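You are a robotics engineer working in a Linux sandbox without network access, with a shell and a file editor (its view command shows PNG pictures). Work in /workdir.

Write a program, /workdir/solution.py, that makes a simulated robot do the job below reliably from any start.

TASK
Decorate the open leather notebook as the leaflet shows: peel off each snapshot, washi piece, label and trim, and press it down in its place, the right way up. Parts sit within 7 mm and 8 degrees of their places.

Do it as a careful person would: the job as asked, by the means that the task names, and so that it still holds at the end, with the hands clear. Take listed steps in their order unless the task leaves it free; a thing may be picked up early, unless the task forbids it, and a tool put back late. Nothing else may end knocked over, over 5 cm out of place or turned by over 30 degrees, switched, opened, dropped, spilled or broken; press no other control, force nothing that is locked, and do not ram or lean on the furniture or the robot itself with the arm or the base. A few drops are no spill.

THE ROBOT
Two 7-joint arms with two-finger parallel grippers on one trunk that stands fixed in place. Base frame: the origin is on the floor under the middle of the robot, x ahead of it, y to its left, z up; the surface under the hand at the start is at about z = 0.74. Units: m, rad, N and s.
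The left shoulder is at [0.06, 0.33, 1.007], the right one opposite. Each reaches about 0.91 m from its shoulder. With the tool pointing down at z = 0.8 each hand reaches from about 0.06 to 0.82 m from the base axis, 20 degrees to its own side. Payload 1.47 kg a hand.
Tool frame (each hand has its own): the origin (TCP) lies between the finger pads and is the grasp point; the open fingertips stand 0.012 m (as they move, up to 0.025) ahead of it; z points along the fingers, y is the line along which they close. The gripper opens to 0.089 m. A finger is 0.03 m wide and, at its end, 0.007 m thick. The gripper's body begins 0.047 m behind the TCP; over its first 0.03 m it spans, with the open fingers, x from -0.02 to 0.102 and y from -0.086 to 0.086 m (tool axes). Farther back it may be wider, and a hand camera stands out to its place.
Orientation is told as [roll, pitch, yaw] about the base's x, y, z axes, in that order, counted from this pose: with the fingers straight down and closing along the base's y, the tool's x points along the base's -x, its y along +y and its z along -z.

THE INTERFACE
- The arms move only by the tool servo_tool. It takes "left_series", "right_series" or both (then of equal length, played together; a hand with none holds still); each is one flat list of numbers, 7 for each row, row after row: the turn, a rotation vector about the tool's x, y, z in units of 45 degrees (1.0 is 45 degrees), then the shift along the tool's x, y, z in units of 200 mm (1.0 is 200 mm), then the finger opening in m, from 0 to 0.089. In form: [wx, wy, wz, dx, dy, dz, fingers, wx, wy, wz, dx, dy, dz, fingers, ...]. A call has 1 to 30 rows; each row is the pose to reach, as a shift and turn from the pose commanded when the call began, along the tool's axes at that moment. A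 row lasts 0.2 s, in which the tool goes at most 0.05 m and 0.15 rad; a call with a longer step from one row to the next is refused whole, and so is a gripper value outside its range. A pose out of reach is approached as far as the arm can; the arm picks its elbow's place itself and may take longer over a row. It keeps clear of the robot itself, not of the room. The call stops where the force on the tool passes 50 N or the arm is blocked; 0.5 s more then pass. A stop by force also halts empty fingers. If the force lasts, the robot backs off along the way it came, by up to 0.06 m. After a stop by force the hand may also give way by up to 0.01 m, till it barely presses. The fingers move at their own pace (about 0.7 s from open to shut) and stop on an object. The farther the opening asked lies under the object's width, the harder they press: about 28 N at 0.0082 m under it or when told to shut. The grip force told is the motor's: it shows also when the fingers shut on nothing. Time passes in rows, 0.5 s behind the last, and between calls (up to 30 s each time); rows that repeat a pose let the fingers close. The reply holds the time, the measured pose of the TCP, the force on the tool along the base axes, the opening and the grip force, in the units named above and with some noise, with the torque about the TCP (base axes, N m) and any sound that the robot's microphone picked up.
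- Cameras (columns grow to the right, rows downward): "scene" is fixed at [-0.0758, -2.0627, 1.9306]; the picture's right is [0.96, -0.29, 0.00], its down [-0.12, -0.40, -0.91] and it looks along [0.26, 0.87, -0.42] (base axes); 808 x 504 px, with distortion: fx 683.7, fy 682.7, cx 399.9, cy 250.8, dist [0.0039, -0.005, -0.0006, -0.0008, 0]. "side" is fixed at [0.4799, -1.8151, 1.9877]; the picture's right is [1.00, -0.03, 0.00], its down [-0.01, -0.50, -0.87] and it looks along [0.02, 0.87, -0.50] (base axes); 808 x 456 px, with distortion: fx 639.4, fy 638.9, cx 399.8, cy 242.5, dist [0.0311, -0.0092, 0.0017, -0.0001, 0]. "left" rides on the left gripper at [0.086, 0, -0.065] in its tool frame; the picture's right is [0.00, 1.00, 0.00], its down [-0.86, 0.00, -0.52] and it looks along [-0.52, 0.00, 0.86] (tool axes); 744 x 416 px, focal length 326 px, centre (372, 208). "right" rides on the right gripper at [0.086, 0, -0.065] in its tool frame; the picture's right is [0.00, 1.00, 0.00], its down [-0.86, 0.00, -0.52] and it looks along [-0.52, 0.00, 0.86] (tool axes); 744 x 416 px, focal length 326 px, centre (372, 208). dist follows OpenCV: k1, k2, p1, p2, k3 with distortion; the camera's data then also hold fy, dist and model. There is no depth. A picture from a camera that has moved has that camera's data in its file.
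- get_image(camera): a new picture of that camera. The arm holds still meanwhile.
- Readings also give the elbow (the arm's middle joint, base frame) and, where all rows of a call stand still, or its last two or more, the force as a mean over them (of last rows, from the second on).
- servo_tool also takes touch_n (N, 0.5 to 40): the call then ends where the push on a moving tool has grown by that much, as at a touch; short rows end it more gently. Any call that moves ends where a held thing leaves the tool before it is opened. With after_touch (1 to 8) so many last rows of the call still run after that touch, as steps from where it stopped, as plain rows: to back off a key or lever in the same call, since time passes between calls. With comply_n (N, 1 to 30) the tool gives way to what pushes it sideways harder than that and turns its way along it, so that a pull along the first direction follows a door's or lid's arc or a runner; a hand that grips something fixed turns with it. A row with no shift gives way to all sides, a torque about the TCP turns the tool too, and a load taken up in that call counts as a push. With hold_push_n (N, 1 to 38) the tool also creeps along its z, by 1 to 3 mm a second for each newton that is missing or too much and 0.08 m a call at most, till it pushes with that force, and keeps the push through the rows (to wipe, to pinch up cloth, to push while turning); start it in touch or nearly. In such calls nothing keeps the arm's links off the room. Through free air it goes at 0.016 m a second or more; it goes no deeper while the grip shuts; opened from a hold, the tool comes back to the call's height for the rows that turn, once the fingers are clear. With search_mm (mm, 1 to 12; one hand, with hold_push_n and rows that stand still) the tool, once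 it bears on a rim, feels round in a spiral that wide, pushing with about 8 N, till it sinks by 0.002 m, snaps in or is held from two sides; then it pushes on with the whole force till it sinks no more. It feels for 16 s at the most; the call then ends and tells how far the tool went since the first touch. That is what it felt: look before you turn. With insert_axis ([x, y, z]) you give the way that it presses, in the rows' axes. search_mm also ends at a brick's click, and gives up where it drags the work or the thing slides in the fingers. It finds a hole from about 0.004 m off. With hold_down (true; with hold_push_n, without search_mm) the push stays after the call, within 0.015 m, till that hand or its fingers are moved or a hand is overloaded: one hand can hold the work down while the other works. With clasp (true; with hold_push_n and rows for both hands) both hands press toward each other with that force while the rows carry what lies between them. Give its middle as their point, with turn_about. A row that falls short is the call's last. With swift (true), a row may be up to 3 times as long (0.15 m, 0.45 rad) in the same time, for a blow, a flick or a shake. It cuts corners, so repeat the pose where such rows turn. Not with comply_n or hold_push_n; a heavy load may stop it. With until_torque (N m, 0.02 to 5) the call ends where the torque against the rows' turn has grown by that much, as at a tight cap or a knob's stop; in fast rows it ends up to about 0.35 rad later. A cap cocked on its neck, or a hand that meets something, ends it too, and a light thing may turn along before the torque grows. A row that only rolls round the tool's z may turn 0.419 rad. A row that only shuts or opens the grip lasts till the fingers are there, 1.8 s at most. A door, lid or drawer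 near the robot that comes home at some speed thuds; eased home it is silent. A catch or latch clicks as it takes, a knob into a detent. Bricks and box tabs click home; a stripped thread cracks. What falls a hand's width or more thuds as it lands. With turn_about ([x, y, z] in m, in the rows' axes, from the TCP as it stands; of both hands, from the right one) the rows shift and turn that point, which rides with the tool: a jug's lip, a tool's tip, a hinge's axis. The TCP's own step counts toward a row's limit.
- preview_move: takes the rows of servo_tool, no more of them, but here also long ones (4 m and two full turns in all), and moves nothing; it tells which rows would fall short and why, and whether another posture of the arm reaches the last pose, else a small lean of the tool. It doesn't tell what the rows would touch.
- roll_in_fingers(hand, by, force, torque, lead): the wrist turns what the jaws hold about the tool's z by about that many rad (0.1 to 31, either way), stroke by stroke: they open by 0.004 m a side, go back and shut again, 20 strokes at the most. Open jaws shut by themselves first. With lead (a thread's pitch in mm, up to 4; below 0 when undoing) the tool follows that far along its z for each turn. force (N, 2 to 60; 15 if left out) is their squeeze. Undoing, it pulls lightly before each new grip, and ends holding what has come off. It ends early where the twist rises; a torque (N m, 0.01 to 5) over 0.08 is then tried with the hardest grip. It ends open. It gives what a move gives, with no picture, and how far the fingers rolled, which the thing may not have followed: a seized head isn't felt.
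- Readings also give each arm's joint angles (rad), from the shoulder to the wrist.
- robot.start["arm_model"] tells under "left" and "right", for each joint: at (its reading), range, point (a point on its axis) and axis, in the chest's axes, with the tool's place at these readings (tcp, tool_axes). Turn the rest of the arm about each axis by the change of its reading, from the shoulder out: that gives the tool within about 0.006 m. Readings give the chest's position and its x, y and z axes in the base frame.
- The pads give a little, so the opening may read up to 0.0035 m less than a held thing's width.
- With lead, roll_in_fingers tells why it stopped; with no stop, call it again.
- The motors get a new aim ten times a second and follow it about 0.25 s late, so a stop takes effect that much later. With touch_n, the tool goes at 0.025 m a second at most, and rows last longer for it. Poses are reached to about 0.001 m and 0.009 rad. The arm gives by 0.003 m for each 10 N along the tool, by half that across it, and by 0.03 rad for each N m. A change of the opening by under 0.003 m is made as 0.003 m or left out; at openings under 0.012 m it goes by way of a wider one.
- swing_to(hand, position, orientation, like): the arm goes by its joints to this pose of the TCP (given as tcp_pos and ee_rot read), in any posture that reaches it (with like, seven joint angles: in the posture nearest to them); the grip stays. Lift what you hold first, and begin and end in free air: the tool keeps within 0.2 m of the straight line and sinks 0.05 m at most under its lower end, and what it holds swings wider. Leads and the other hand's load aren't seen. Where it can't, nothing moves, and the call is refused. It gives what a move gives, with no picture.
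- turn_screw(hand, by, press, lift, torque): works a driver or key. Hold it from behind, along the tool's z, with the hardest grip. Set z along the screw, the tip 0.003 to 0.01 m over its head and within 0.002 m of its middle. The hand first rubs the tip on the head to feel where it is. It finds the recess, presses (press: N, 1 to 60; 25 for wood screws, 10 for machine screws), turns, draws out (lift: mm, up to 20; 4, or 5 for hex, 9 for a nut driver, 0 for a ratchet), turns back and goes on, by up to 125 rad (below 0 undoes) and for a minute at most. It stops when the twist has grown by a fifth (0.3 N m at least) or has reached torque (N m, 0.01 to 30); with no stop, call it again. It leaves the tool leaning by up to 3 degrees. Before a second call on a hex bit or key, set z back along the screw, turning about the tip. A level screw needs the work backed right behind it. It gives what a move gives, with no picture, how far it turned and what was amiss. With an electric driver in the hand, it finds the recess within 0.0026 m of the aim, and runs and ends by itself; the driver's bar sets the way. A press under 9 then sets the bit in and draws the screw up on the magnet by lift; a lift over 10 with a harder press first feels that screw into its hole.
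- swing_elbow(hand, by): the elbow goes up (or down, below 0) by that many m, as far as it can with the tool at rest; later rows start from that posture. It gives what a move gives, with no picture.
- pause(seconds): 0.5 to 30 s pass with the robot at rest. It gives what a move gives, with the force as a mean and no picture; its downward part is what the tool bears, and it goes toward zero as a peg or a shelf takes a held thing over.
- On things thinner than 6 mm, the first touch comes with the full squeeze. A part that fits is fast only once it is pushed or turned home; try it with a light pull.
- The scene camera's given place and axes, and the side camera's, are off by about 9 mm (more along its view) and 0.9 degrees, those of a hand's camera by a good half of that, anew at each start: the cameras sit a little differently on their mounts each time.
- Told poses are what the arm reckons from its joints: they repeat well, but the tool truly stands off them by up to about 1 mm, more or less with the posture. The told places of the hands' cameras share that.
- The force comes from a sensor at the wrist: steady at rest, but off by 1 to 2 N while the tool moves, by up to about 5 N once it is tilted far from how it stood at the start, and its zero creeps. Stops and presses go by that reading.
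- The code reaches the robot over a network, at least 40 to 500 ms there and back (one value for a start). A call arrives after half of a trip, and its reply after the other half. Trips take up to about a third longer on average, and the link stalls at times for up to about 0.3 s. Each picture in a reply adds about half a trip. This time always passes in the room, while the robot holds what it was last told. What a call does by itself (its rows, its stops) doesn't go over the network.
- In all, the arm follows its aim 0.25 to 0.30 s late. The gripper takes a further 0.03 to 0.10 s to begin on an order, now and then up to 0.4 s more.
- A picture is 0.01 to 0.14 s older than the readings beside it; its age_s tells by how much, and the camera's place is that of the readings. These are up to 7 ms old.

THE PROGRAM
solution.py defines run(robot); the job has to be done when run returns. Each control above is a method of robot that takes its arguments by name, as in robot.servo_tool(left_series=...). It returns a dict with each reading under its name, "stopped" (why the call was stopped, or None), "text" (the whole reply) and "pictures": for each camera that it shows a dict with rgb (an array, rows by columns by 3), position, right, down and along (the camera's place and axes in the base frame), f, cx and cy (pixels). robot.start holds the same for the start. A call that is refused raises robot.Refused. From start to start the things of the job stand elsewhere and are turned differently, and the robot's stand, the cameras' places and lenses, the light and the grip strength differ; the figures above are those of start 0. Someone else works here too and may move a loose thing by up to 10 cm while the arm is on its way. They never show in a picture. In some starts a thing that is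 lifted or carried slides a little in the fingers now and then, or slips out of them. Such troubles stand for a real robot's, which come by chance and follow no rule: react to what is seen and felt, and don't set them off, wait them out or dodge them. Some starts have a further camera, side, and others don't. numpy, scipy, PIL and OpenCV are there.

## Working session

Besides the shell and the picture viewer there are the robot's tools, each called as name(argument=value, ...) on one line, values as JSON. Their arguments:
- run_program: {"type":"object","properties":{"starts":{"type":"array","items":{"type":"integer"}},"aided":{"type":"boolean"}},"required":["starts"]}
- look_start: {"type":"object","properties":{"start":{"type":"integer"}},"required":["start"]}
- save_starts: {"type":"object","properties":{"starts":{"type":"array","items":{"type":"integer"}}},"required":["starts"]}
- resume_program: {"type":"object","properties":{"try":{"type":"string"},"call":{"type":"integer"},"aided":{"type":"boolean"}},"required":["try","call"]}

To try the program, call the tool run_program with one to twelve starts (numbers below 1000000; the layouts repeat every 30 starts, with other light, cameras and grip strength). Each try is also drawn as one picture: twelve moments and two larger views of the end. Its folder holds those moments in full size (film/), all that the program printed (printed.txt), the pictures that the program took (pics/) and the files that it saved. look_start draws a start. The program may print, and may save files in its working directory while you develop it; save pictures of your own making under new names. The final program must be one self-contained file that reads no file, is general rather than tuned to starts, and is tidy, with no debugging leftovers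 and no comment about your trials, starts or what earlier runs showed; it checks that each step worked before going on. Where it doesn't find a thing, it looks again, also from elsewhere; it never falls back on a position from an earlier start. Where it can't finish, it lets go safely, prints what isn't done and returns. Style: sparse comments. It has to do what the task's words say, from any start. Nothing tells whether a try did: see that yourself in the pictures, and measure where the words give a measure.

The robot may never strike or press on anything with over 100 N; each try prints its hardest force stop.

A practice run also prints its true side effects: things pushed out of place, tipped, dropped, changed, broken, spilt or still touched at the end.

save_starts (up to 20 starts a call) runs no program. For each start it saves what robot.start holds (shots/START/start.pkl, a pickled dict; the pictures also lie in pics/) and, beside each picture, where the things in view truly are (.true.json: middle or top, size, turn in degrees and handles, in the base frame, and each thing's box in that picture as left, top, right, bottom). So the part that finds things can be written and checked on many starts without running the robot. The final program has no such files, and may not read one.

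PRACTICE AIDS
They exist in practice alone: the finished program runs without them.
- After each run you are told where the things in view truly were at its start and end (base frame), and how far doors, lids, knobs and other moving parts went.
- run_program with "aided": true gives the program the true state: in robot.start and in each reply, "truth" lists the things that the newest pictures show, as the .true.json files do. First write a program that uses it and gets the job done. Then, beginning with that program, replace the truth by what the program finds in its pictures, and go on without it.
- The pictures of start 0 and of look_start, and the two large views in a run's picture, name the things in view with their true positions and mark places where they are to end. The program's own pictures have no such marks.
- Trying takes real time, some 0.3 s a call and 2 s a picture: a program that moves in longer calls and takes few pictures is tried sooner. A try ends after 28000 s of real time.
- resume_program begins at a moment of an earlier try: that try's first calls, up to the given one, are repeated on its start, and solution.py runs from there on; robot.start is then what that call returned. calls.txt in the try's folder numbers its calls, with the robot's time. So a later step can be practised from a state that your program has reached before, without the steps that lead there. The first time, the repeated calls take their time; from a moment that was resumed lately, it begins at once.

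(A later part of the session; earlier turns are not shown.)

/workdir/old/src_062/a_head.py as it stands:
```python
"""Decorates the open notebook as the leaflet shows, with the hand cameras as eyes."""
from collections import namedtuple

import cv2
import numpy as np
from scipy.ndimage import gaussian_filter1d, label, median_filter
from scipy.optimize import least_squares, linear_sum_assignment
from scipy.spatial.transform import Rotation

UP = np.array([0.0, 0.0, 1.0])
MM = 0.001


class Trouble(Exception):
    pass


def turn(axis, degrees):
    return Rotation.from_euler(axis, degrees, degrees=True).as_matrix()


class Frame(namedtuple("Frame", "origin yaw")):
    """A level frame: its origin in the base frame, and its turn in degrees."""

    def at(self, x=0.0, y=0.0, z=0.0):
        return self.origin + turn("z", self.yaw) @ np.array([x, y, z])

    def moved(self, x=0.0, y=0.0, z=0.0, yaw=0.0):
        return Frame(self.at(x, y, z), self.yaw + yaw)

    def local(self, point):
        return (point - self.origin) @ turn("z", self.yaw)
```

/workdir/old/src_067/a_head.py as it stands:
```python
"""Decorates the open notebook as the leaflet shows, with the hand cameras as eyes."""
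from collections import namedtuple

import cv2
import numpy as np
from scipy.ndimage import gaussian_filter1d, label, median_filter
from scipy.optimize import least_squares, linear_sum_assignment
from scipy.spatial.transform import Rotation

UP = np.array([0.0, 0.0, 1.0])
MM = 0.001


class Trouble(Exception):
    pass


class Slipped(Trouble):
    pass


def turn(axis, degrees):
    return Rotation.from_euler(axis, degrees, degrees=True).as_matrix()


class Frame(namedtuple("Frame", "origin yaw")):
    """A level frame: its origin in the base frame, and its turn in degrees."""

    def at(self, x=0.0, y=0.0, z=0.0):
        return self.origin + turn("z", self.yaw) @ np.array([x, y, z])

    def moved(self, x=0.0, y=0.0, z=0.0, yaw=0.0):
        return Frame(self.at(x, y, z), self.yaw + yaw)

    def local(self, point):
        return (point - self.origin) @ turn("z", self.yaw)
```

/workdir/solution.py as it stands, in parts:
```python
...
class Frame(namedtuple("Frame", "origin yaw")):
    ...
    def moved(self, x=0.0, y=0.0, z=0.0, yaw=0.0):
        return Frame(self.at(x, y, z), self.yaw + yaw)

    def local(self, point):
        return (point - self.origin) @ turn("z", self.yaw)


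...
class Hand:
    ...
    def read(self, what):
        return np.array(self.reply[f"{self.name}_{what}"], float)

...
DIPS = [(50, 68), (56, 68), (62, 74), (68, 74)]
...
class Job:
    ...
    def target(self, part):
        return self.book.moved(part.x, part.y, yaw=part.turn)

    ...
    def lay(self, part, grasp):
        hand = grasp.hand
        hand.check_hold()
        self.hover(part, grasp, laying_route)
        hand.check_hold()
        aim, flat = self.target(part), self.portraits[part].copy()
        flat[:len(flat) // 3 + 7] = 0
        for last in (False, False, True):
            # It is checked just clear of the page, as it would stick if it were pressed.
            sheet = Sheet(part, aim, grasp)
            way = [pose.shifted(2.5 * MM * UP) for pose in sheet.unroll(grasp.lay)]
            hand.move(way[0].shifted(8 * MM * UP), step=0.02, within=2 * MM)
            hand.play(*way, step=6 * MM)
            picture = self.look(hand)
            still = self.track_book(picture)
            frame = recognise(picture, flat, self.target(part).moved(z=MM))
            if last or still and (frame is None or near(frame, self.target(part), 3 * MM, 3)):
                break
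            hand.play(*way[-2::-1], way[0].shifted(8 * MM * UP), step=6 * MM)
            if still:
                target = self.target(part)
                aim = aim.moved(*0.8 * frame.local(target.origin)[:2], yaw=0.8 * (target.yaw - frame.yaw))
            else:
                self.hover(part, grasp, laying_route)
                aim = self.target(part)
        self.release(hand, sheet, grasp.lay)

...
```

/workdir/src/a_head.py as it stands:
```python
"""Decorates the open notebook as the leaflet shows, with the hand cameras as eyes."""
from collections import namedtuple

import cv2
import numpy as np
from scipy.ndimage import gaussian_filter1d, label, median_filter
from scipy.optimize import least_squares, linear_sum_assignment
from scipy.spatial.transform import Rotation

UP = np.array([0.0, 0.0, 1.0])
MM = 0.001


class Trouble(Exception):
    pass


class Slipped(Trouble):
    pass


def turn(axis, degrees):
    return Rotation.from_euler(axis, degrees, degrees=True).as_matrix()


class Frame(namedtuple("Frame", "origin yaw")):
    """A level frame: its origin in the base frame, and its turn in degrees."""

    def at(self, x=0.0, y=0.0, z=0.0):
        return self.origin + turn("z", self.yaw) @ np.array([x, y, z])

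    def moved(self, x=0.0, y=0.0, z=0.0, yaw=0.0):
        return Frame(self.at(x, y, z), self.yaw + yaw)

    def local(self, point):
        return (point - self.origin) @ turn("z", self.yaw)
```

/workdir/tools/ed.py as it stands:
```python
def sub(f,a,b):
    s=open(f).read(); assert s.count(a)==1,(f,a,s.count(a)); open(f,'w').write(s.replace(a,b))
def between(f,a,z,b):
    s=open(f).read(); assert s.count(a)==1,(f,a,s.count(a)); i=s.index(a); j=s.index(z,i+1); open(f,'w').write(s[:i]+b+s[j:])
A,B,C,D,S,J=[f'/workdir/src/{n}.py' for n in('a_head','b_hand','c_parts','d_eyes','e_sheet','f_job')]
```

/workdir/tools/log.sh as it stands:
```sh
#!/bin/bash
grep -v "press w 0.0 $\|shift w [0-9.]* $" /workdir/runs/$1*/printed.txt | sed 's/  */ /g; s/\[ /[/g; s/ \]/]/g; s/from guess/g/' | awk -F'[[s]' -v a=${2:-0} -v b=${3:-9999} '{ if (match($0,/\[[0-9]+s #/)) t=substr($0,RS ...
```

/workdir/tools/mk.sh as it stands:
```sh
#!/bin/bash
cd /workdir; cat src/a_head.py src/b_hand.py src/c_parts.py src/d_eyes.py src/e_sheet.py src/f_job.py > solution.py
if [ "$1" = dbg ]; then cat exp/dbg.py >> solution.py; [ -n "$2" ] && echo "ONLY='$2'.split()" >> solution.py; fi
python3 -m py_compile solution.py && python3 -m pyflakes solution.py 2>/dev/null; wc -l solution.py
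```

```bash
cd /workdir && python3 - <<'E'
exec(open('tools/ed.py').read())
sub(J,'''                aim = self.target(part).moved(*frame.local(aim.origin)[:2], yaw=aim.yaw - frame.yaw)
''','''                target = self.target(part)
                aim = aim.moved(*0.8 * frame.local(target.origin)[:2], yaw=0.8 * (target.yaw - frame.yaw))
''')
E
tools/mk.sh dbg "snow sunset lake teal gold"; cat >> solution.py <<'E'
DIPS[:]=[(62,74),(68,74)]; PUSH=['teal']; DROP=['gold']
E
python3 -m pyflakes solution.py; grep -n "def lay" -A 28 solution.py | head -50
```

```text
1185 solution.py
673:def laying_route(part, grasp, frame):
674-    sheet = Sheet(part, frame, grasp)
675-    hanging, *_, flat = sheet.unroll(grasp.lay)
676-    return [sheet.unroll(78)[0].shifted(0.085 * UP), hanging, flat, sheet.pin(0)[0]]
677-
678-
679-def moving_route(grasp, start, goal):
680-    return [view(start, grasp), over(start, grasp, 0), over(goal, grasp, 0), view(goal, grasp)]
681-
682-
683-def pressing_route(part, grasp, frame):
684-    return [view(frame, grasp), *(over(spot, grasp, 0) for spot in press_spots(part, frame))]
685-
686-
687-def near(frame, goal, shift, degrees):
688-    return np.linalg.norm(goal.local(frame.origin)) <= shift and abs((frame.yaw - goal.yaw + 180) % 360 - 180) <= degrees
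689-
690-
691-def well_placed(part, frame, goal):
692-    """A trim is easily set right, but a sheet may stick already."""
693-    return near(frame, goal, 6 * MM, 7) if part.shape == "paper" else near(frame, goal, 3 * MM, 4.5)
694-
695-
696-class Job:
697-    def __init__(self, robot):
698-        self.robot = robot
699-        self.hands = [Hand(robot, "left"), Hand(robot, "right")]
700-        self.book = self.board = WORKSPACE
701-        self.shelved, self.homes, self.portraits, self.tried = {}, {}, {}, []
--
889:    def lay(self, part, grasp):
890-        hand = grasp.hand
891-        hand.check_hold()
892-        self.hover(part, grasp, laying_route)
893-        hand.check_hold()
894-        aim, flat = self.target(part), self.portraits[part].copy()
895-        flat[:len(flat) // 3 + 7] = 0
896-        for last in (False, False, True):
897-            # It is checked just clear of the page, as it would stick if it were pressed.
898-            sheet = Sheet(part, aim, grasp)
899-            way = [pose.shifted(2.5 * MM * UP) for pose in sheet.unroll(grasp.lay)]
900-            hand.move(way[0].shifted(8 * MM * UP), step=0.02, within=2 * MM)
901-            hand.play(*way, step=6 * MM)
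902-            picture = self.look(hand)
903-            still = self.track_book(picture)
904-            frame = recognise(picture, flat, self.target(part).moved(z=MM))
905-            if last or still and (frame is None or near(frame, self.target(part), 3 * MM, 3)):
906-                break
907-            hand.play(*way[-2::-1], way[0].shifted(8 * MM * UP), step=6 * MM)
908-            if still:
python3.13: No module named pyflakes
```

run_program(starts=[34,31,33,39], aided=true)

```text
start 34: the program ran to its end; ended at 958 s after 425 calls; force stops 0; side effects: none; picture: runs/069_start34/film.png
truly, at the start (base frame, m): small lake snapshot middle [0.498, 0.397, 0.819], turned -90.0 degrees; small meadow snapshot middle [0.486, 0.292, 0.819], turned -90.0 degrees; small sunset snapshot middle [0.486, -0.092, 0.819], turned -90.0 degrees; small snow snapshot middle [0.496, -0.197, 0.819], turned -90.0 degrees; long beige washi piece middle [0.348, 0.315, 0.787], turned 0.0 degrees; long teal washi piece middle [0.348, 0.265, 0.787], turned 0.0 degrees; long red washi piece middle [0.348, -0.065, 0.787], turned 0.0 degrees; long blue washi piece middle [0.348, -0.115, 0.787], turned 0.0 degrees; yellow caption label middle [0.485, 0.482, 0.819], turned 0.0 degrees; pink caption label middle [0.485, -0.282, 0.819], turned 0.0 degrees; stick-on wax seal middle [0.337, 0.39, 0.79], turned -90.0 degrees; stick-on gold star middle [0.338, 0.46, 0.79], turned -90.0 degrees; stick-on purple heart middle [0.337, -0.19, 0.79], turned -90.0 degrees; stick-on mint button middle [0.337, -0.26, 0.79], turned -90.0 degrees; sticker project board middle [0.405, 0.1, 0.779], turned -90.0 degrees; open leather notebook middle [0.44, 0.1, 0.75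], turned -90.0 degrees
truly, at the end (base frame, m): small lake snapshot middle [0.531, 0.165, 0.753], turned -89.0 degrees; small meadow snapshot middle [0.487, 0.293, 0.819], turned -90.0 degrees; small sunset snapshot middle [0.543, 0.05, 0.753], turned -89.0 degrees; small snow snapshot middle [0.45, 0.035, 0.753], turned -89.0 degrees; long beige washi piece middle [0.349, 0.315, 0.787], turned 0.0 degrees; long teal washi piece middle [0.349, 0.267, 0.787], turned 0.0 degrees; long red washi piece middle [0.35, -0.065, 0.787], turned 0.0 degrees; long blue washi piece middle [0.35, -0.115, 0.787], turned 0.0 degrees; yellow caption label middle [0.485, 0.483, 0.819], turned 0.0 degrees; pink caption label middle [0.488, -0.281, 0.819], turned 0.0 degrees; stick-on wax seal middle [0.338, 0.39, 0.79], turned -90.0 degrees; stick-on gold star middle [0.428, 0.083, 0.755], turned -91.0 degrees; stick-on purple heart middle [0.339, -0.19, 0.79], turned -90.0 degrees; stick-on mint button middle [0.34, -0.26, 0.79], turned -90.0 degrees
7] lake snapshot left 270 1 62 74
    [665s #278] onpage [-3.  -0.2  0. ] 3.0 TRUE OFF [-16.3 229.9  66. ] -2.0
      settle [ 0.5 -0.5  2.4] tip 818.6
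    [679s #288] shift w 0.0 2,-1,3
[686s #290] lake snapshot left 90 -1 68 74
    [686s #291] pinpoint 0.66 from guess [10.5 -0.5  0. ] -1.5 err [-0.3  1.3 -0.6] -0.2 
    [706s #298] peel w 0.4 q [ 0.  -0.3 -0.2  2.5  0.   0.6 -1.8] 
    [720s #305] flat [-0.5 -2.   0. ] 0.0
    [731s #310] lay w 32.5 -4,1,19 -6,2,21 2,0,8
    [734s #312] onpage [ 2.5 -2.   0. ] 0.0 TRUE OFF [ 2.7 -2.4  0. ] 0.0
    [755s #320] press w 0.0 
    [757s #322] onpage [ 2.5 -2.   0. ] 0.0 TRUE OFF [ 2.7 -2.4  0. ] 0.0
[769s #326] teal washi right 270 1 62 74
    [769s #327] pinpoint 0.43 from guess [1. 0. 0.] 0.5 err [-0.2  0.6 -0.6] 0.8 
    PUSHING teal
    [787s #334] peel w 0.0 q [ 0.9  0.6  0.5  1.4 -0.8  1.2 -0. ] 
teal washi: it is not between the fingers
    REFUSED swing_to 790.2 it found no way there; nothing moved
    REFUSED swing_to 794.7 it found no way there; nothing moved
teal washi: the left hand does not reach its aim
Drawing back: the left hand does not reach its aim
    REFUSED swing_to 811.2 it found no way there; nothing moved
teal washi: the left hand does not reach its aim
    REFUSED swing_to 823.6 it found no way there; nothing moved
    STOP 827.4 stopped in row 9 (right hand): the arm was blocked; the commanded pose is now the measured one
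teal washi: the left hand was stopped: stopped in row 9 (right hand): the arm was blocked; the commanded pose is now the measured one
[844s #367] gold star left -18 0 90 90
    [844s #368] pinpoint 0.6 from guess [ 0.5 -1.5  0. ] 0.0 err [-0.5 -0.2 -0.6] 0.2 
    DROPPING gold 0.5
gold star: it is not between the fingers
[886s #386] spot_book True 0.55 [ 0.   0.  -0.6] -1.0
  shelved 1 of 1 missing [] max err 238.32874201737008
      outline 0.57
      outline 0.17
      outline 0.41
[919s #401] seek gold star z 34 err [ 0.2  0.2 -0.6] 1.2 tilt 0
[928s #405] gold star left 162 0 90 90
    [928s #406] pinpoint 0.45 from guess [0.  0.5 0. ] -1.0 err [ 0.3  0.7 -0.6] 0.2 
    [945s #416] shift w 34.8 0,-1,3
    [946s #418] pinpoint 0.56 from guess [-0. -1.  0.] -1.0 err [ 0.6  0.2 -0.6] 0.9 TRUE OFF [-1.  -0.6  0. ] -2.0
    [952s #421] press w 0.0 
    [953s #423] pinpoint 0.58 from guess [-0.5 -1.   0. ] -3.0 err [ 0.2 -0.2 -0.6] -1.1 TRUE OFF [-1.  -0.6  0. ] -2.0
Not done: teal washi
END 957.6 425 137.150665419 book (array([471.7, 104.1, 752.4]), np.float64(0.9))

start 31: the program ran to its end; ended at 875 s after 408 calls; force stops 0; side effects: none; picture: runs/069_start31/film.png
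truly, at the start (base frame, m): small lake snapshot middle [0.598, 0.397, 0.819], turned -90.0 degrees; small meadow snapshot middle [0.586, 0.292, 0.819], turned -90.0 degrees; small sunset snapshot middle [0.586, -0.092, 0.819], turned -90.0 degrees; small snow snapshot middle [0.596, -0.197, 0.819], turned -90.0 degrees; long beige washi piece middle [0.448, 0.315, 0.787], turned 0.0 degrees; long teal washi piece middle [0.448, 0.265, 0.787], turned 0.0 degrees; long red washi piece middle [0.448, -0.065, 0.787], turned 0.0 degrees; long blue washi piece middle [0.448, -0.115, 0.787], turned 0.0 degrees; yellow caption label middle [0.585, 0.482, 0.819], turned 0.0 degrees; pink caption label middle [0.585, -0.282, 0.819], turned 0.0 degrees; stick-on wax seal middle [0.437, 0.39, 0.79], turned -90.0 degrees; stick-on gold star middle [0.438, 0.46, 0.79], turned -90.0 degrees; stick-on purple heart middle [0.437, -0.19, 0.79], turned -90.0 degrees; stick-on mint button middle [0.437, -0.26, 0.79], turned -90.0 degrees; sticker project board middle [0.505, 0.1, 0.779], turned -90.0 degrees; open leather notebook middle [0.54, 0.1, 0.75], turned -90.0 degrees
truly, at the end (base frame, m): small lake snapshot middle [0.628, 0.166, 0.753], turned -90.0 degrees; small meadow snapshot middle [0.588, 0.293, 0.819], turned -90.0 degrees; small sunset snapshot middle [0.638, 0.049, 0.753], turned -89.0 degrees; small snow snapshot middle [0.547, 0.037, 0.753], turned -90.0 degrees; long beige washi piece middle [0.45, 0.315, 0.787], turned 0.0 degrees; long teal washi piece middle [0.594, 0.048, 0.753], turned -92.0 degrees; long red washi piece middle [0.452, -0.065, 0.787], turned 0.0 degrees; long blue washi piece middle [0.453, -0.115, 0.787], turned 0.0 degrees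; yellow caption label middle [0.586, 0.483, 0.819], turned 0.0 degrees; pink caption label middle [0.591, -0.281, 0.819], turned 0.0 degrees; stick-on wax seal middle [0.438, 0.39, 0.79], turned -90.0 degrees; stick-on gold star middle [0.525, 0.085, 0.755], turned -90.0 degrees; stick-on purple heart middle [0.442, -0.19, 0.79], turned -90.0 degrees; stick-on mint button middle [0.443, -0.26, 0.79], turned -90.0 degrees
shot left 90 -1 68 74
    [566s #254] onpage [-1.  -2.5  0. ] 0.0 TRUE OFF [ 2.9 -0.   0. ] 0.0
    [569s #256] onpage [2.5 0.5 0. ] 1.0 TRUE OFF [ 2.9 -0.   0. ] 0.0
    [591s #264] press w 0.0 0,0,3
    [593s #266] onpage [2.5 0.  0. ] 1.0 TRUE OFF [ 1.9 -0.   0. ] 0.0
[599s #269] lake snapshot left 90 -1 62 74
    [599s #270] pinpoint 0.71 from guess [ 0. -7.  0.] -0.5 err [0.4 0.5 0.4] 0.0 
    [616s #277] peel w 0.3 q [-0.2 -0.   0.1  2.3  0.2  0.4 -1.8] 
    [625s #282] flat [ 1.5 -1.   0. ] 0.0
    [636s #287] lay w 32.6 1,1,3 -5,1,20 -7,2,22 2,-1,9
    [637s #289] onpage [2.5 0.  0. ] 0.0 TRUE OFF [ 2.6 -1.4  0. ] 0.0
    [659s #297] press w 0.0 
    [661s #299] onpage [ 2.5 -0.   0. ] 0.0 TRUE OFF [ 2.6 -0.4  0. ] 0.0
[673s #305] teal washi right 90 -1 62 74
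    [673s #306] pinpoint 0.5 from guess [-0.  2.  0.] -0.5 err [-0.4  3.2  0.4] 0.0 
    PUSHING teal
    [690s #313] peel w 0.3 q [ 1.6  0.9 -0.9  1.1  0.3  1.1  2.5] 
    [704s #320] book False 0.4 [567.4 100.6] -0.3 err [-0.6  2.6  0.4] -0.3
    [704s #320] flat [-2.8 -5.1  0. ] 2.0
    [717s #326] book True 0.59 [567.6 101.2] -0.1 err [-0.4  3.2  0.4] -0.1
    [717s #326] flat [-1.8 -5.1  0. ] 2.0
    [726s #330] book True 0.59 [567.6 101.1] -0.1 err [-0.4  3.1  0.4] -0.1
    [726s #330] flat [-0.5 -0.5  0. ] -2.0
    [736s #334] lay w 32.3 0,-2,11 1,-1,6
    [737s #336] onpage [0. 0. 0.] -2.0 TRUE OFF [1.3 0.2 0. ] -2.0
    [751s #341] press w 0.0 
    [752s #343] onpage [0.  0.5 0. ] -2.0 TRUE OFF [ 0.3 -0.8  0. ] -2.0
[766s #349] gold star left -18 0 90 90
    [766s #350] pinpoint 0.63 from guess [-0.5 -0.   0. ] 0.0 err [-0.6  1.1  0.4] 0.5 
    DROPPING gold 0.74
gold star: it is not between the fingers
[806s #369] spot_book True 0.56 [0.  4.  0.4] 0.0
  shelved 1 of 1 missing [] max err 222.36593789954884
      outline 0.15
      outline 0.56
      outline 0.58
[838s #384] seek gold star z 0 err [-1.1  0.9  0.4] -4.0 tilt 0
[848s #388] gold star left 18 0 90 90
    [848s #389] pinpoint 0.55 from guess [ 0.5 -0.   0. ] 3.5 err [-0.6  0.9  0.4] -0.5 TRUE OFF [-22.6  95.6   0. ] -5.0
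    [862s #399] shift w 34.7 
    [864s #401] pinpoint 0.54 from guess [-1.  1.  0.] 0.0 err [-1.1  0.3  0.4] 0.3 TRUE OFF [0.4 0.6 0. ] 0.0
    [869s #404] press w 0.0 
    [870s #406] pinpoint 0.52 from guess [-0.5  1.5  0. ] -1.0 err [-0.3  0.6  0.4] -0.7 TRUE OFF [0.4 0.6 0. ] 0.0
All parts are pressed down in their places.
END 874.9 408 111.11268116 book (array([568.5, 103.9, 753.4]), np.float64(0.3))

start 33: the program ran to its end; ended at 508 s after 255 calls; force stops 1, the hardest at 72 N; side effects: none; picture: runs/069_start33/film.png
truly, at the start (base frame, m): small lake snapshot middle [0.598, 0.347, 0.819], turned -90.0 degrees; small meadow snapshot middle [0.586, 0.242, 0.819], turned -90.0 degrees; small sunset snapshot middle [0.586, -0.142, 0.819], turned -90.0 degrees; small snow snapshot middle [0.596, -0.247, 0.819], turned -90.0 degrees; long beige washi piece middle [0.448, 0.265, 0.787], turned 0.0 degrees; long teal washi piece middle [0.448, 0.215, 0.787], turned 0.0 degrees; long red washi piece middle [0.448, -0.115, 0.787], turned 0.0 degrees; long blue washi piece middle [0.448, -0.165, 0.787], turned 0.0 degrees; yellow caption label middle [0.585, 0.432, 0.819], turned 0.0 degrees; pink caption label middle [0.585, -0.332, 0.819], turned 0.0 degrees; stick-on wax seal middle [0.437, 0.34, 0.79], turned -90.0 degrees; stick-on gold star middle [0.438, 0.41, 0.79], turned -90.0 degrees; stick-on purple heart middle [0.437, -0.24, 0.79], turned -90.0 degrees; stick-on mint button middle [0.437, -0.31, 0.79], turned -90.0 degrees; sticker project board middle [0.505, 0.05, 0.779], turned -90.0 degrees; open leather notebook middle [0.54, 0.05, 0.75], turned -90.0 degrees
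truly, at the end (base frame, m): small lake snapshot middle [0.613, 0.11, 0.753], turned -94.0 degrees; small meadow snapshot middle [0.586, 0.242, 0.819], turned -90.0 degrees; small sunset snapshot middle [0.616, -0.007, 0.753], turned -93.0 degrees; small snow snapshot middle [0.523, -0.014, 0.753], turned -94.0 degrees; long beige washi piece middle [0.448, 0.265, 0.787], turned 0.0 degrees; long teal washi piece middle [0.448, 0.215, 0.787], turned 1.0 degrees; long red washi piece middle [0.449, -0.115, 0.787], turned 0.0 degrees; long blue washi piece middle [0.449, -0.165, 0.787], turned 0.0 degrees; yellow caption label middle [0.585, 0.432, 0.819], turned 0.0 degrees; pink caption label middle [0.586, -0.332, 0.819], turned 0.0 degrees; stick-on wax seal middle [0.437, 0.34, 0.79], turned -90.0 degrees; stick-on gold star middle [0.439, 0.41, 0.79], turned -90.0 degrees; stick-on purple heart middle [0.437, -0.24, 0.79], turned -90.0 degrees; stick-on mint button middle [0.438, -0.31, 0.79], turned -90.0 degrees
171] flat [2.5 1.  0. ] 0.0
    [378s #175] lay w 32.8 -10,3,24 1,-3,7
    [380s #177] onpage [2.5 1.  0. ] 0.0 TRUE OFF [ 2.4 -0.2  0. ] 0.0
    [403s #185] press w 0.0 
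    [404s #187] onpage [2.5 1.  0. ] 0.0 TRUE OFF [ 2.4 -0.1  0. ] 0.0
[415s #191] teal washi right 270 1 62 74
    [415s #192] pinpoint 0.39 from guess [ 2.5 -1.   0. ] 0.5 err [ 0.8 -1.   0.1] 0.8 
    PUSHING teal
    [435s #199] peel w 0.0 q [ 0.8  0.5  0.4  1.4 -0.7  1.1 -0.2] 
teal washi: it is not between the fingers
    REFUSED swing_to 437.2 it found no way there; nothing moved
teal washi: the left hand does not reach its aim
    REFUSED swing_to 447.5 it found no way there; nothing moved
teal washi: the left hand does not reach its aim
    REFUSED swing_to 456.1 it found no way there; nothing moved
teal washi: the left hand does not reach its aim
    REFUSED swing_to 464.7 it found no way there; nothing moved
    STOP 467.4 stopped in row 6 (left hand): the force on the tool passed its limit at 72 N (the readings are from after the stop) (hand on the other arm); the commanded pose is now the measured one
gold star: the right hand was stopped: stopped in row 6 (left hand): the force on the tool passed its limit at 72 N (the readings are from after the stop) (hand on the other arm); the commanded pose is now the measured one
    REFUSED swing_to 472.2 it found no way there; nothing moved
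    STOP 474.5 stopped in row 6 (right hand): the arm was blocked (hand on the other arm); the commanded pose is now the measured one
gold star: the left hand was stopped: stopped in row 6 (right hand): the arm was blocked (hand on the other arm); the commanded pose is now the measured one
    REFUSED swing_to 481.3 it found no way there; nothing moved
    STOP 483.1 stopped in row 4 (right hand): the arm was blocked (hand on the other arm); the commanded pose is now the measured one
gold star: the left hand was stopped: stopped in row 4 (right hand): the arm was blocked (hand on the other arm); the commanded pose is now the measured one
    REFUSED swing_to 491.1 it found no way there; nothing moved
    STOP 495.0 stopped in row 4 (right hand): the arm was blocked (hand on the other arm); the commanded pose is now the measured one
gold star: the left hand was stopped: stopped in row 4 (right hand): the arm was blocked (hand on the other arm); the commanded pose is now the measured one
Not done: teal washi, gold star
END 507.9 255 44.549549533 book (array([550.2,  51. , 753.1]), np.float64(-3.5))

start 39: the program ran to its end; ended at 1014 s after 444 calls; force stops 0; side effects: none; picture: runs/069_start39/film.png
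truly, at the start (base frame, m): small lake snapshot middle [0.648, 0.447, 0.819], turned -90.0 degrees; small meadow snapshot middle [0.636, 0.342, 0.819], turned -90.0 degrees; small sunset snapshot middle [0.636, -0.042, 0.819], turned -90.0 degrees; small snow snapshot middle [0.646, -0.147, 0.819], turned -90.0 degrees; long beige washi piece middle [0.498, 0.365, 0.787], turned 0.0 degrees; long teal washi piece middle [0.498, 0.315, 0.787], turned 0.0 degrees; long red washi piece middle [0.498, -0.015, 0.787], turned 0.0 degrees; long blue washi piece middle [0.498, -0.065, 0.787], turned 0.0 degrees; yellow caption label middle [0.635, 0.532, 0.819], turned 0.0 degrees; pink caption label middle [0.635, -0.232, 0.819], turned 0.0 degrees; stick-on wax seal middle [0.487, 0.44, 0.79], turned -90.0 degrees; stick-on gold star middle [0.488, 0.51, 0.79], turned -90.0 degrees; stick-on purple heart middle [0.487, -0.14, 0.79], turned -90.0 degrees; stick-on mint button middle [0.487, -0.21, 0.79], turned -90.0 degrees; sticker project board middle [0.555, 0.15, 0.779], turned -90.0 degrees; open leather notebook middle [0.59, 0.15, 0.75], turned -90.0 degrees
truly, at the end (base frame, m): small lake snapshot middle [0.647, 0.21, 0.753], turned -90.0 degrees; small meadow snapshot middle [0.638, 0.342, 0.819], turned -90.0 degrees; small sunset snapshot middle [0.658, -0.041, 0.819], turned -89.0 degrees; small snow snapshot middle [0.569, 0.081, 0.753], turned -89.0 degrees; long beige washi piece middle [0.5, 0.364, 0.787], turned 0.0 degrees; long teal washi piece middle [0.499, 0.315, 0.787], turned 2.0 degrees; long red washi piece middle [0.502, -0.016, 0.787], turned 0.0 degrees; long blue washi piece middle [0.503, -0.066, 0.787], turned 0.0 degrees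; yellow caption label middle [0.636, 0.532, 0.819], turned 0.0 degrees; pink caption label middle [0.641, -0.232, 0.819], turned 0.0 degrees; stick-on wax seal middle [0.489, 0.439, 0.79], turned -90.0 degrees; stick-on gold star middle [0.544, 0.131, 0.755], turned -90.0 degrees; stick-on purple heart middle [0.492, -0.141, 0.79], turned -90.0 degrees; stick-on mint button middle [0.492, -0.211, 0.79], turned -90.0 degrees
9
    [563s #249] onpage [ 2.  -0.5  0. ] 0.0 TRUE OFF [ 2.7 -1.4  0. ] 0.0
    [583s #257] press w 0.0 
    [584s #259] onpage [ 2.  -0.5  0. ] 0.0 TRUE OFF [ 1.6 -1.4  0. ] 0.0
[592s #264] teal washi left 270 1 62 74
    [592s #265] pinpoint 0.47 from guess [2. 0. 0.] 0.5 err [ 1.1  0.2 -0.2] 1.0 
    PUSHING teal
    [611s #272] peel w 0.0 q [ 2.1  0.7 -2.1  2.5  1.   0.7  1. ] 
teal washi: it is not between the fingers
[628s #282] spot_book True 0.68 [ 1.   3.  -0.2] 0.0
  shelved 2 of 2 missing [] max err 2.298563662671301
      print 0.39
      print 0.46
[692s #299] seek teal washi z 0 err [ 193.3 -154.5  -34.2] 90.0 tilt 0
[702s #303] teal washi left 270 1 68 74
    [702s #304] onpage NONE TRUE OFF [-220.7 -114.8   34. ] 92.0
teal washi: it does not show where it should
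[724s #316] spot_book True 0.67 [ 1.   3.  -0.2] 0.0
  shelved 2 of 2 missing [] max err 2.298563662671301
      print 0.4
      print 0.44
[785s #333] seek teal washi z 0 err [ 194.  -152.2  -34.2] 86.0 tilt 0
[793s #337] teal washi left 90 -1 62 74
    [793s #338] onpage NONE TRUE OFF [-220.7 -114.8   34. ] 92.0
teal washi: it does not show where it should
[813s #350] spot_book True 0.67 [ 1.   3.  -0.2] 0.0
  shelved 2 of 2 missing [] max err 1.643786007701239
      print 0.4
      print 0.45
[879s #369] seek teal washi z 0 err [ 194.3 -147.7  -34.2] 86.0 tilt 0
[887s #373] teal washi left 90 -1 68 74
    [887s #374] onpage NONE TRUE OFF [-220.7 -114.8   34. ] 92.0
teal washi: it does not show where it should
[900s #382] gold star left -18 0 90 90
    [900s #383] pinpoint 0.62 from guess [1.  0.5 0. ] 1.0 err [-0.7  0.6 -0.2] 1.5 
    DROPPING gold 0.74
gold star: it is not between the fingers
[940s #403] spot_book True 0.67 [ 1.   3.  -0.2] 0.0
  shelved 1 of 1 missing [] max err 330.4373398616396
      outline 0.13
      outline 0.52
      outline 0.57
[977s #420] seek gold star z 0 err [-1.   0.1 -0.2] 4.0 tilt 0
[988s #424] gold star left 18 0 90 90
    [988s #425] pinpoint 0.62 from guess [ 0.5 -0.5  0. ] -3.0 err [-0.5 -0.4 -0.2] 1.0 TRUE OFF [-10.6  97.6   0. ] 5.0
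    [1001s #435] shift w 34.8 
    [1002s #437] pinpoint 0.48 from guess [-0.9  2.4  0. ] -4.0 err [-1.5  0.2 -0.2] -3.5 TRUE OFF [0.4 1.6 0. ] 0.0
    [1008s #440] press w 0.0 
    [1009s #442] pinpoint 0.45 from guess [-0.9  2.4  0. ] -3.0 err [-1.7 -0.  -0.2] -2.5 TRUE OFF [0.4 1.6 0. ] 0.0
Not done: sunset snapshot, teal washi
END 1013.8 444 196.590687125 book (array([586.5, 148.7, 752.8]), np.float64(0.5))
```

```bash
cd /workdir; tools/log.sh 069_start34 0 690 | cut -c1-150; echo ======; tools/log.sh 069_start31 0 600 | cut -c1-150
```

```text
[11s #6] spot_book True 0.64 [8. 0. 2.] 0.0
[39s #19] spot_book True 0.63 [8. 0. -0.6] 0.0
[56s #29] calibrated left [-1. -1.4 -14.4 -1.1 0.1 11.8] 0.79 [439.8 101.2 752.4] [-0.2 1.2 -0.6] -0.1
[87s #44] calibrated right [-1.7 -2.2 -7.4 9.1 0.1 0.9] 0.72 [440.3 100.9 752.4] [0.3 0.9 -0.6] 0.1
 shelved 5 of 5 missing [] max err 1.8356754964810034
[100s #48] snow snapshot left 90 -1 62 74
 [100s #49] pinpoint 0.49 g [-0.5 1. 0.] -0.5 err [0.4 1.8 -0.6] -0.4 
 [119s #56] peel w 0.0 q [0.7 0.6 0.4 1.4 -0.7 1. -0.2] 
snow snapshot: it is not between the fingers
[136s #66] spot_book True 0.66 [0. 4. -0.6] 0.0
 shelved 5 of 5 missing [] max err 9.103528230920857
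 print 0.71
 print 0.37
[186s #79] seek snow snapshot z 66 err [1.5 1. -0.6] 0.0 tilt 0
[191s #81] snow snapshot right 270 1 62 74
 [191s #82] onpage [-1.5 -0.5 0.] 0.0 TRUE OFF [88.7 -229.2 66.] 0.0
 settle [-0.1 -0.1 2.5] tip 819.0
 [206s #93] shift w 0.0 1,-1,3
[218s #99] snow snapshot left 270 1 62 74
 [218s #100] pinpoint 0.44 g [9.5 1. 0.] -0.5 err [0. 1.8 -0.6] -0.5 
 [238s #107] peel w 0.4 q [1.6 0.8 -1. 1.4 0.3 0.9 2.4] 
 [252s #114] flat [0.5 -1.5 0.] -1.0
 [264s #119] lay w 31.5 -4,1,15 -5,2,20 1,0,6
 [265s #121] onpage [1. -0.5 0.] -1.0 TRUE OFF [1.7 -0.2 0.] 0.0
 [288s #131] onpage [1. -0.5 0.] -1.0 TRUE OFF [1.7 -0.2 0.] 0.0
[299s #136] sunset snapshot left 270 1 62 74
 [299s #137] pinpoint 0.68 g [0. 0. 0.] 0.5 err [0. 1.2 -0.6] 0.5 
 wiggle 3 [-3.9 -0.4 -2.5]
 wiggle 4 [-4.1 0. -1.5]
 wiggle 5 [-4.3 0.2 -0.2]
 wiggle 7 [-3.8 -0.2 1.2]
 STOP 323.8 stopped in row 6 (left hand): the held thing left the tool; the commanded pose is now the measured one
sunset snapshot: the left hand was stopped: stopped in row 6 (left hand): the held thing left the tool; the commanded pose is now the measured one
[343s #158] spot_book True 0.65 [-3. 4. -0.6] 0.0
 shelved 4 of 4 missing [] max err 1.519163464429138
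 print 0.65
 print 0.43
[401s #173] seek sunset snapshot z 66 err [1.3 1.2 -0.6] 0.2 tilt 0
[411s #176] sunset snapshot left 90 -1 62 74
 [411s #177] pinpoint 0.64 g [-1. -1. 0.] -0.5 err [0.3 0.9 -0.6] -0.2 
 wiggle 3 [0.3 -1. 0.6]
 [431s #185] peel w 0.4 q [0.6 0.3 0.4 1.9 -0.7 0.8 -0.3] -1,-2,-5 -2,-1,-4
 [438s #190] flat [4. -1.5 0.] 0.0
 [447s #194] flat [4. -1.5 0.] 0.0
 STOP 453.1 stopped in row 1 (left hand): the held thing left the tool; the commanded pose is now the measured one
sunset snapshot: the left hand was stopped: stopped in row 1 (left hand): the held thing left the tool; the commanded pose is now the measured one
[472s #208] spot_book True 0.55 [2. 1. -0.6] -1.0
 shelved 4 of 4 missing [] max err 257.8798646731139
 print 0.51
 print 0.71
[524s #221] seek sunset snapshot z 0 err [0. 0.5 -0.6] -1.0 tilt 0
[529s #223] sunset snapshot right 270 1 62 74
 [529s #224] onpage [-0.5 -0.5 0.] 1.0 TRUE OFF [3.9 -0.2 0.] 0.0
 [532s #226] onpage [3. 0. 0.] 0.0 TRUE OFF [3.9 -0.2 0.] 0.0
 [554s #234] press w 0.0 1,0,3 -2,1,6 -4,-5,13
 [555s #236] onpage [3. -0. 0.] 0.0 TRUE OFF [2.9 -0.2 0.] 0.0
[565s #240] lake snapshot left 90 -1 62 74
 [565s #241] pinpoint 0.67 g [-1. 0.5 0.] -0.5 err [-0.8 0.7 -0.6] -0.2 
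 [583s #248] peel w 0.0 q [0.2 -0.4 -0.4 2.6 -0.2 0.5 -1.7] 
lake snapshot: it is not between the fingers
[602s #258] spot_book True 0.55 [0. 0. -0.6] -1.0
 shelved 3 of 3 missing [] max err 9.819657853568636
 print 0.68
 print 0.41
[657s #273] seek lake snapshot z 66 err [2.7 -0.5 -0.6] -2.8 tilt 2
[665s #277] lake snapshot left 270 1 62 74
 [665s #278] onpage [-3. -0.2 0.] 3.0 TRUE OFF [-16.3 229.9 66.] -2.0
 settle [0.5 -0.5 2.4] tip 818.6
 [679s #288] shift w 0.0 2,-1,3
[686s #290] lake snapshot left 90 -1 68 74
 [686s #291] pinpoint 0.66 g [10.5 -0.5 0.] -1.5 err [-0.3 1.3 -0.6] -0.2 
======
[10s #6] spot_book True 0.65 [0. -4. 2.] 0.0
[36s #19] spot_book True 0.67 [4. 8. 0.4] 0.0
[59s #32] calibrated left [2.5 -0.8 5.9 2.1 -1.8 -2.6] 0.94 [540.1 100.4 753.4] [0.1 0.4 0.4] 0.1
[82s #44] calibrated right [-1.7 -0.5 3.5 1.6 3.6 -4.6] 0.74 [541. 102.6 753.4] [1. 2.6 0.4] 0.1
 shelved 5 of 5 missing [] max err 3.6963436174288673
[93s #47] snow snapshot right 270 1 62 74
 [93s #48] pinpoint 0.57 g [-1. -1.5 0.] -0.5 err [0.7 1.7 0.4] -0.4 
 [110s #55] peel w 0.3 q [0.2 -0. 0.1 2.2 -0.3 0.5 -1.1] 
 [118s #60] flat [-0. 0.5 0.] 0.0
 [128s #65] lay w 31.3 -4,-2,19 -4,-1,14 0,0,5
 [130s #67] onpage [1.5 0.5 0.] 0.0 TRUE OFF [2.7 0.8 0.] 0.0
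 [153s #76] press w 0.0 -4,-3,13
 [155s #78] onpage [1.5 0.5 0.] 0.0 TRUE OFF [2.7 0.8 0.] 0.0
[167s #84] sunset snapshot left 270 1 62 74
 [167s #85] pinpoint 0.7 g [-2. -2.5 0.] 0.5 err [-0.5 0.7 0.4] 0.6 
 wiggle 3 [-5.2 1. -4.]
 wiggle 4 [-3.3 1.3 1.1]
 wiggle 5 [-3. -0.3 2.5]
 wiggle 7 [-3. 0. 1.7]
 STOP 189.6 stopped in row 7 (left hand): the held thing left the tool; the commanded pose is now the measured one
sunset snapshot: the left hand was stopped: stopped in row 7 (left hand): the held thing left the tool; the commanded pose is now the measured one
[210s #108] spot_book True 0.65 [1. 4. 0.4] 0.0
 shelved 4 of 4 missing [] max err 5.42631810643519
 print 0.64
 print 0.4
[270s #125] seek sunset snapshot z 66 err [1.3 3.2 0.4] -0.8 tilt 0
[274s #127] sunset snapshot right 270 1 62 74
 [274s #128] onpage [0. -1.5 0.] 1.0 TRUE OFF [-14.1 -137. 66.] 9.0
 settle [-0.6 -0.5 3.] tip 819.8
 [285s #137] shift w 0.0 -2,-1,-6 -1,0,3
[295s #141] sunset snapshot left 90 -1 62 74
 [295s #142] pinpoint 0.62 g [4.6 -0.6 0.] 8.5 err [-0.1 0.2 0.4] -0.2 
 wiggle 3 [-4.5 0.2 -3.1]
 wiggle 4 [-2.2 -0.4 0.4]
 wiggle 5 [-2.8 0.3 2.7]
 wiggle 7 [-2.7 0. 2.9]
 STOP 319.3 stopped in row 7 (left hand): the held thing left the tool; the commanded pose is now the measured one
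sunset snapshot: the left hand was stopped: stopped in row 7 (left hand): the held thing left the tool; the commanded pose is now the measured one
[338s #164] spot_book True 0.66 [0. 4. 0.4] 0.0
 shelved 4 of 4 missing [] max err 14.848062106178165
 print 0.6
 print 0.44
[399s #181] seek sunset snapshot z 66 err [1.8 3.4 0.4] 1.5 tilt 0
[408s #185] sunset snapshot right 90 -1 62 74
 [408s #186] onpage [-1. -1. 0.] -2.0 TRUE OFF [-1.1 -139. 66.] 15.0
 settle [-0.7 -0.4 2.7] tip 819.7
 [421s #196] shift w 0.0 -2,-1,-6 -1,0,3
[433s #202] sunset snapshot left 270 1 68 74
 [433s #203] pinpoint 0.7 g [15.8 -2. 0.] 14.5 err [-0.3 1.1 0.4] 0.0 
 wiggle 3 [-2.8 -1.6 -1.8]
 wiggle 4 [-3.1 -1.5 -1.9]
 wiggle 5 [-3.1 -1.7 -1.8]
 wiggle 7 [-0.4 0.6 1.3]
 [460s #214] peel w 0.3 q [1. 0.7 -0.3 1.3 -0.1 1. 2.6] -2,-2,-3
 [466s #219] flat [3. 0.5 0.] 0.0
 STOP 472.9 stopped in row 6 (left hand): the held thing left the tool; the commanded pose is now the measured one
sunset snapshot: the left hand was stopped: stopped in row 6 (left hand): the held thing left the tool; the commanded pose is now the measured one
[492s #233] spot_book True 0.58 [2. 5. 0.4] 0.0
 shelved 4 of 4 missing [] max err 258.4154290310991
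 print 0.51
 print 0.77
[556s #250] seek sunset snapshot z 0 err [0.5 3. 0.4] 0.0 tilt 0
[566s #253] sunset snapshot left 90 -1 68 74
 [566s #254] onpage [-1. -2.5 0.] 0.0 TRUE OFF [2.9 -0. 0.] 0.0
 [569s #256] onpage [2.5 0.5 0.] 1.0 TRUE OFF [2.9 -0. 0.] 0.0
 [591s #264] press w 0.0 0,0,3
 [593s #266] onpage [2.5 0. 0.] 1.0 TRUE OFF [1.9 -0. 0.] 0.0
[599s #269] lake snapshot left 90 -1 62 74
 [599s #270] pinpoint 0.71 g [0. -7. 0.] -0.5 err [0.4 0.5 0.4] 0.0 
```

```bash
cd /workdir && tools/log.sh 069_start33 0 380 | cut -c1-150; echo ======; tools/log.sh 069_start39 0 565 | cut -c1-150
```

```text
[10s #6] spot_book True 0.65 [4. -6. 2.] 0.0
[37s #19] spot_book True 0.65 [4. -10. 0.1] 0.0
[64s #35] calibrated left [4.2 -0.5 7.6 3.4 2.2 4.4] 0.93 [540.7 50.4 753.1] [0.7 0.4 0.1] 0.2
[96s #50] calibrated right [2.8 4.5 3.7 -0.4 6.8 -4.4] 0.9 [540.8 49.2 753.1] [0.8 -0.8 0.1] 0.1
 shelved 5 of 5 missing [] max err 1.6014680935540275
[106s #53] snow snapshot right 270 1 62 74
 [106s #54] pinpoint 0.58 g [-1. -1. 0.] -0.5 err [0.6 -1.1 0.1] -0.4 
 [124s #61] peel w 0.3 q [0.3 -0. -0.2 2.3 -0.2 0.4 -1.2] 
 [132s #66] flat [1. 1. 0.] 0.0
 [142s #71] lay w 31.7 -6,-2,17 -4,0,14 1,2,5
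 [144s #73] onpage [1.5 0.5 0.] 0.0 TRUE OFF [1.7 0.8 0.] 0.0
 [166s #83] onpage [1.5 0.5 0.] 0.0 TRUE OFF [1.7 0.8 0.] 0.0
[179s #89] sunset snapshot left 270 1 62 74
 [179s #90] pinpoint 0.68 g [-0.5 1.5 0.] 0.5 err [0.8 0.6 0.1] 0.6 
 wiggle 3 [-4.5 -0.5 -3.5]
 wiggle 4 [-6. 0.2 -2.1]
 wiggle 5 [-5.8 -0.5 -1.9]
 wiggle 7 [-0.2 -0.4 0.6]
 [205s #102] peel w 0.3 q [1.1 0.6 -0.4 1.4 -0.1 0.8 2.5] -3,-1,-5
 [213s #107] flat [3.5 1.5 0.] 0.0
 STOP 221.3 stopped in row 11 (left hand): the held thing left the tool; the commanded pose is now the measured one
sunset snapshot: the left hand was stopped: stopped in row 11 (left hand): the held thing left the tool; the commanded pose is now the measured one
[242s #122] spot_book True 0.65 [1.1 -0.9 0.1] 1.0
 shelved 4 of 4 missing [] max err 258.5258037256811
 print 0.52
 print 0.77
[302s #139] seek sunset snapshot z 0 err [1.6 -1.5 0.1] 0.0 tilt 0
[312s #142] sunset snapshot left 90 -1 62 74
 [312s #143] onpage [-0.5 2. 0.] 0.0 TRUE OFF [2.8 1.7 0.] 1.0
 [314s #145] onpage [3. 1.1 0.] 1.0 TRUE OFF [2.8 1.7 0.] 1.0
 [335s #153] press w 0.0 0,-1,3
 [337s #155] onpage [3. 1.6 0.] 1.0 TRUE OFF [2.8 0.6 0.] 0.0
[343s #158] lake snapshot left 90 -1 62 74
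 [343s #159] pinpoint 0.71 g [2. -1. 0.] -0.5 err [0.7 0.4 0.1] -0.2 
 [361s #166] peel w 0.3 q [-0.2 -0.1 0.2 2.3 0.1 0.4 -1.7] 
 [369s #171] flat [2.5 1. 0.] 0.0
 [378s #175] lay w 32.8 -10,3,24 1,-3,7
 [380s #177] onpage [2.5 1. 0.] 0.0 TRUE OFF [2.4 -0.2 0.] 0.0
======
[10s #6] spot_book True 0.54 [-2. 2. 2.] 0.0
[44s #21] spot_book True 0.63 [2. 2. -0.2] 0.0
[76s #40] calibrated left [4. -1.7 0.3 0.5 -9. -2.8] 0.86 [589.9 150.1 752.8] [-0.1 0.1 -0.2] 0.2
[94s #48] calibrated right [4.4 3.2 -5.8 -4.7 -2.8 0.1] 0.98 [589.7 150.6 752.8] [-0.3 0.6 -0.2] -0.1
 shelved 5 of 5 missing [] max err 2.146071855211591
[104s #51] snow snapshot right 270 1 62 74
 [104s #52] pinpoint 0.6 g [-2.5 1.5 0.] -0.5 err [-0.4 1.2 -0.2] -0.3 
 [122s #59] peel w 0.5 q [0. 0.2 0.3 2. -0.4 0.6 -0.9] 
 [129s #64] flat [1. -2.5 0.] 0.0
 [139s #69] lay w 31.7 0,1,14 -2,0,14 1,0,6
 [140s #71] onpage [4.5 -0.5 0.] 0.0 TRUE OFF [4.7 0.8 0.] 0.0
 [164s #80] press w 0.0 -4,-3,12
 [166s #82] onpage [4.5 -0.5 0.] 0.0 TRUE OFF [4.7 0.8 0.] 0.0
[177s #88] sunset snapshot left 270 1 62 74
 [177s #89] pinpoint 0.7 g [-2. -1. 0.] 0.5 err [-0.2 0.2 -0.2] 0.7 
 wiggle 3 [-4.3 1. -2.9]
 wiggle 4 [-1.3 0.3 0.5]
 wiggle 5 [-2. -0.1 3.2]
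 wiggle 7 [-3. -0.3 3.1]
 STOP 199.3 stopped in row 7 (left hand): the held thing left the tool; the commanded pose is now the measured one
sunset snapshot: the left hand was stopped: stopped in row 7 (left hand): the held thing left the tool; the commanded pose is now the measured one
[219s #112] spot_book True 0.67 [1. 0. -0.2] 0.0
 shelved 4 of 4 missing [] max err 384.20330888250703
 print 0.67
 print 0.38
[273s #127] seek sunset snapshot z 66 err [-0.2 1.7 -0.2] 0.2 tilt 1
[282s #130] sunset snapshot left 90 -1 62 74
 [282s #131] pinpoint 0.65 g [1. 0.5 0.] 0.5 err [-1.2 0.7 -0.2] 0.8 
 wiggle 3 [-3.2 -0.8 -3.5]
 wiggle 4 [-2.4 0.1 -0.3]
 wiggle 5 [-2.1 -0.2 3.9]
 STOP 302.5 stopped in row 7 (left hand): the held thing left the tool; the commanded pose is now the measured one
sunset snapshot: the left hand was stopped: stopped in row 7 (left hand): the held thing left the tool; the commanded pose is now the measured one
[320s #151] spot_book True 0.67 [1. 4. -0.2] 0.0
 shelved 3 of 4 missing ['sunset snapshot'] max err 1.0555131108835085
 print 0.64
 print 0.41
[375s #166] seek sunset snapshot z 66 err [-0.2 2.2 -0.2] 0.2 tilt 1
[385s #169] sunset snapshot left 270 1 68 74
 [385s #170] pinpoint 0.68 g [1.5 -0.5 0.] 0.5 err [-0.7 -0.3 -0.2] 0.8 
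 wiggle 3 [-3.6 0. -2.5]
 wiggle 4 [-3.8 0.3 -1.2]
 wiggle 5 [-3.2 -0.4 0.9]
 wiggle 7 [-2. 0.1 2.8]
 STOP 407.3 stopped in row 6 (left hand): the held thing left the tool; the commanded pose is now the measured one
sunset snapshot: the left hand was stopped: stopped in row 6 (left hand): the held thing left the tool; the commanded pose is now the measured one
[427s #192] spot_book True 0.67 [0. 4. -0.2] 0.0
 shelved 3 of 4 missing ['sunset snapshot'] max err 6.49810347084558
 print 0.64
 print 0.4
[482s #207] seek sunset snapshot z 66 err [0.2 1.4 -0.2] -0.5 tilt 0
[491s #210] sunset snapshot left 90 -1 68 74
 [491s #211] pinpoint 0.61 g [2.5 -0. 0.] 0.0 err [-0.3 0.4 -0.2] -0.5 
 wiggle 3 [-3.2 0. -2.5]
 wiggle 4 [0.5 -0.5 0.9]
 STOP 508.6 stopped in row 2 (left hand): the held thing left the tool; the commanded pose is now the measured one
sunset snapshot: the left hand was stopped: stopped in row 2 (left hand): the held thing left the tool; the commanded pose is now the measured one
[518s #226] lake snapshot left 270 1 62 74
 [518s #227] pinpoint 0.59 g [0.5 -6.5 0.] -0.5 err [0.4 -0. -0.2] 0.0 
 [534s #234] peel w 0.5 q [0.5 0.2 -0.7 2. 0.4 0.5 1.] 0,-1,-5 -2,-1,-5 -1,-2,-4 0,-1,-4
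 [543s #239] flat [3. -0.5 0.] 0.0
 [553s #243] flat [0.5 0.5 0.] 0.0
 [562s #247] lay w 32.5 0,-1,4 -10,0,25 2,-2,9
 [563s #249] onpage [2. -0.5 0.] 0.0 TRUE OFF [2.7 -1.4 0.] 0.0
```

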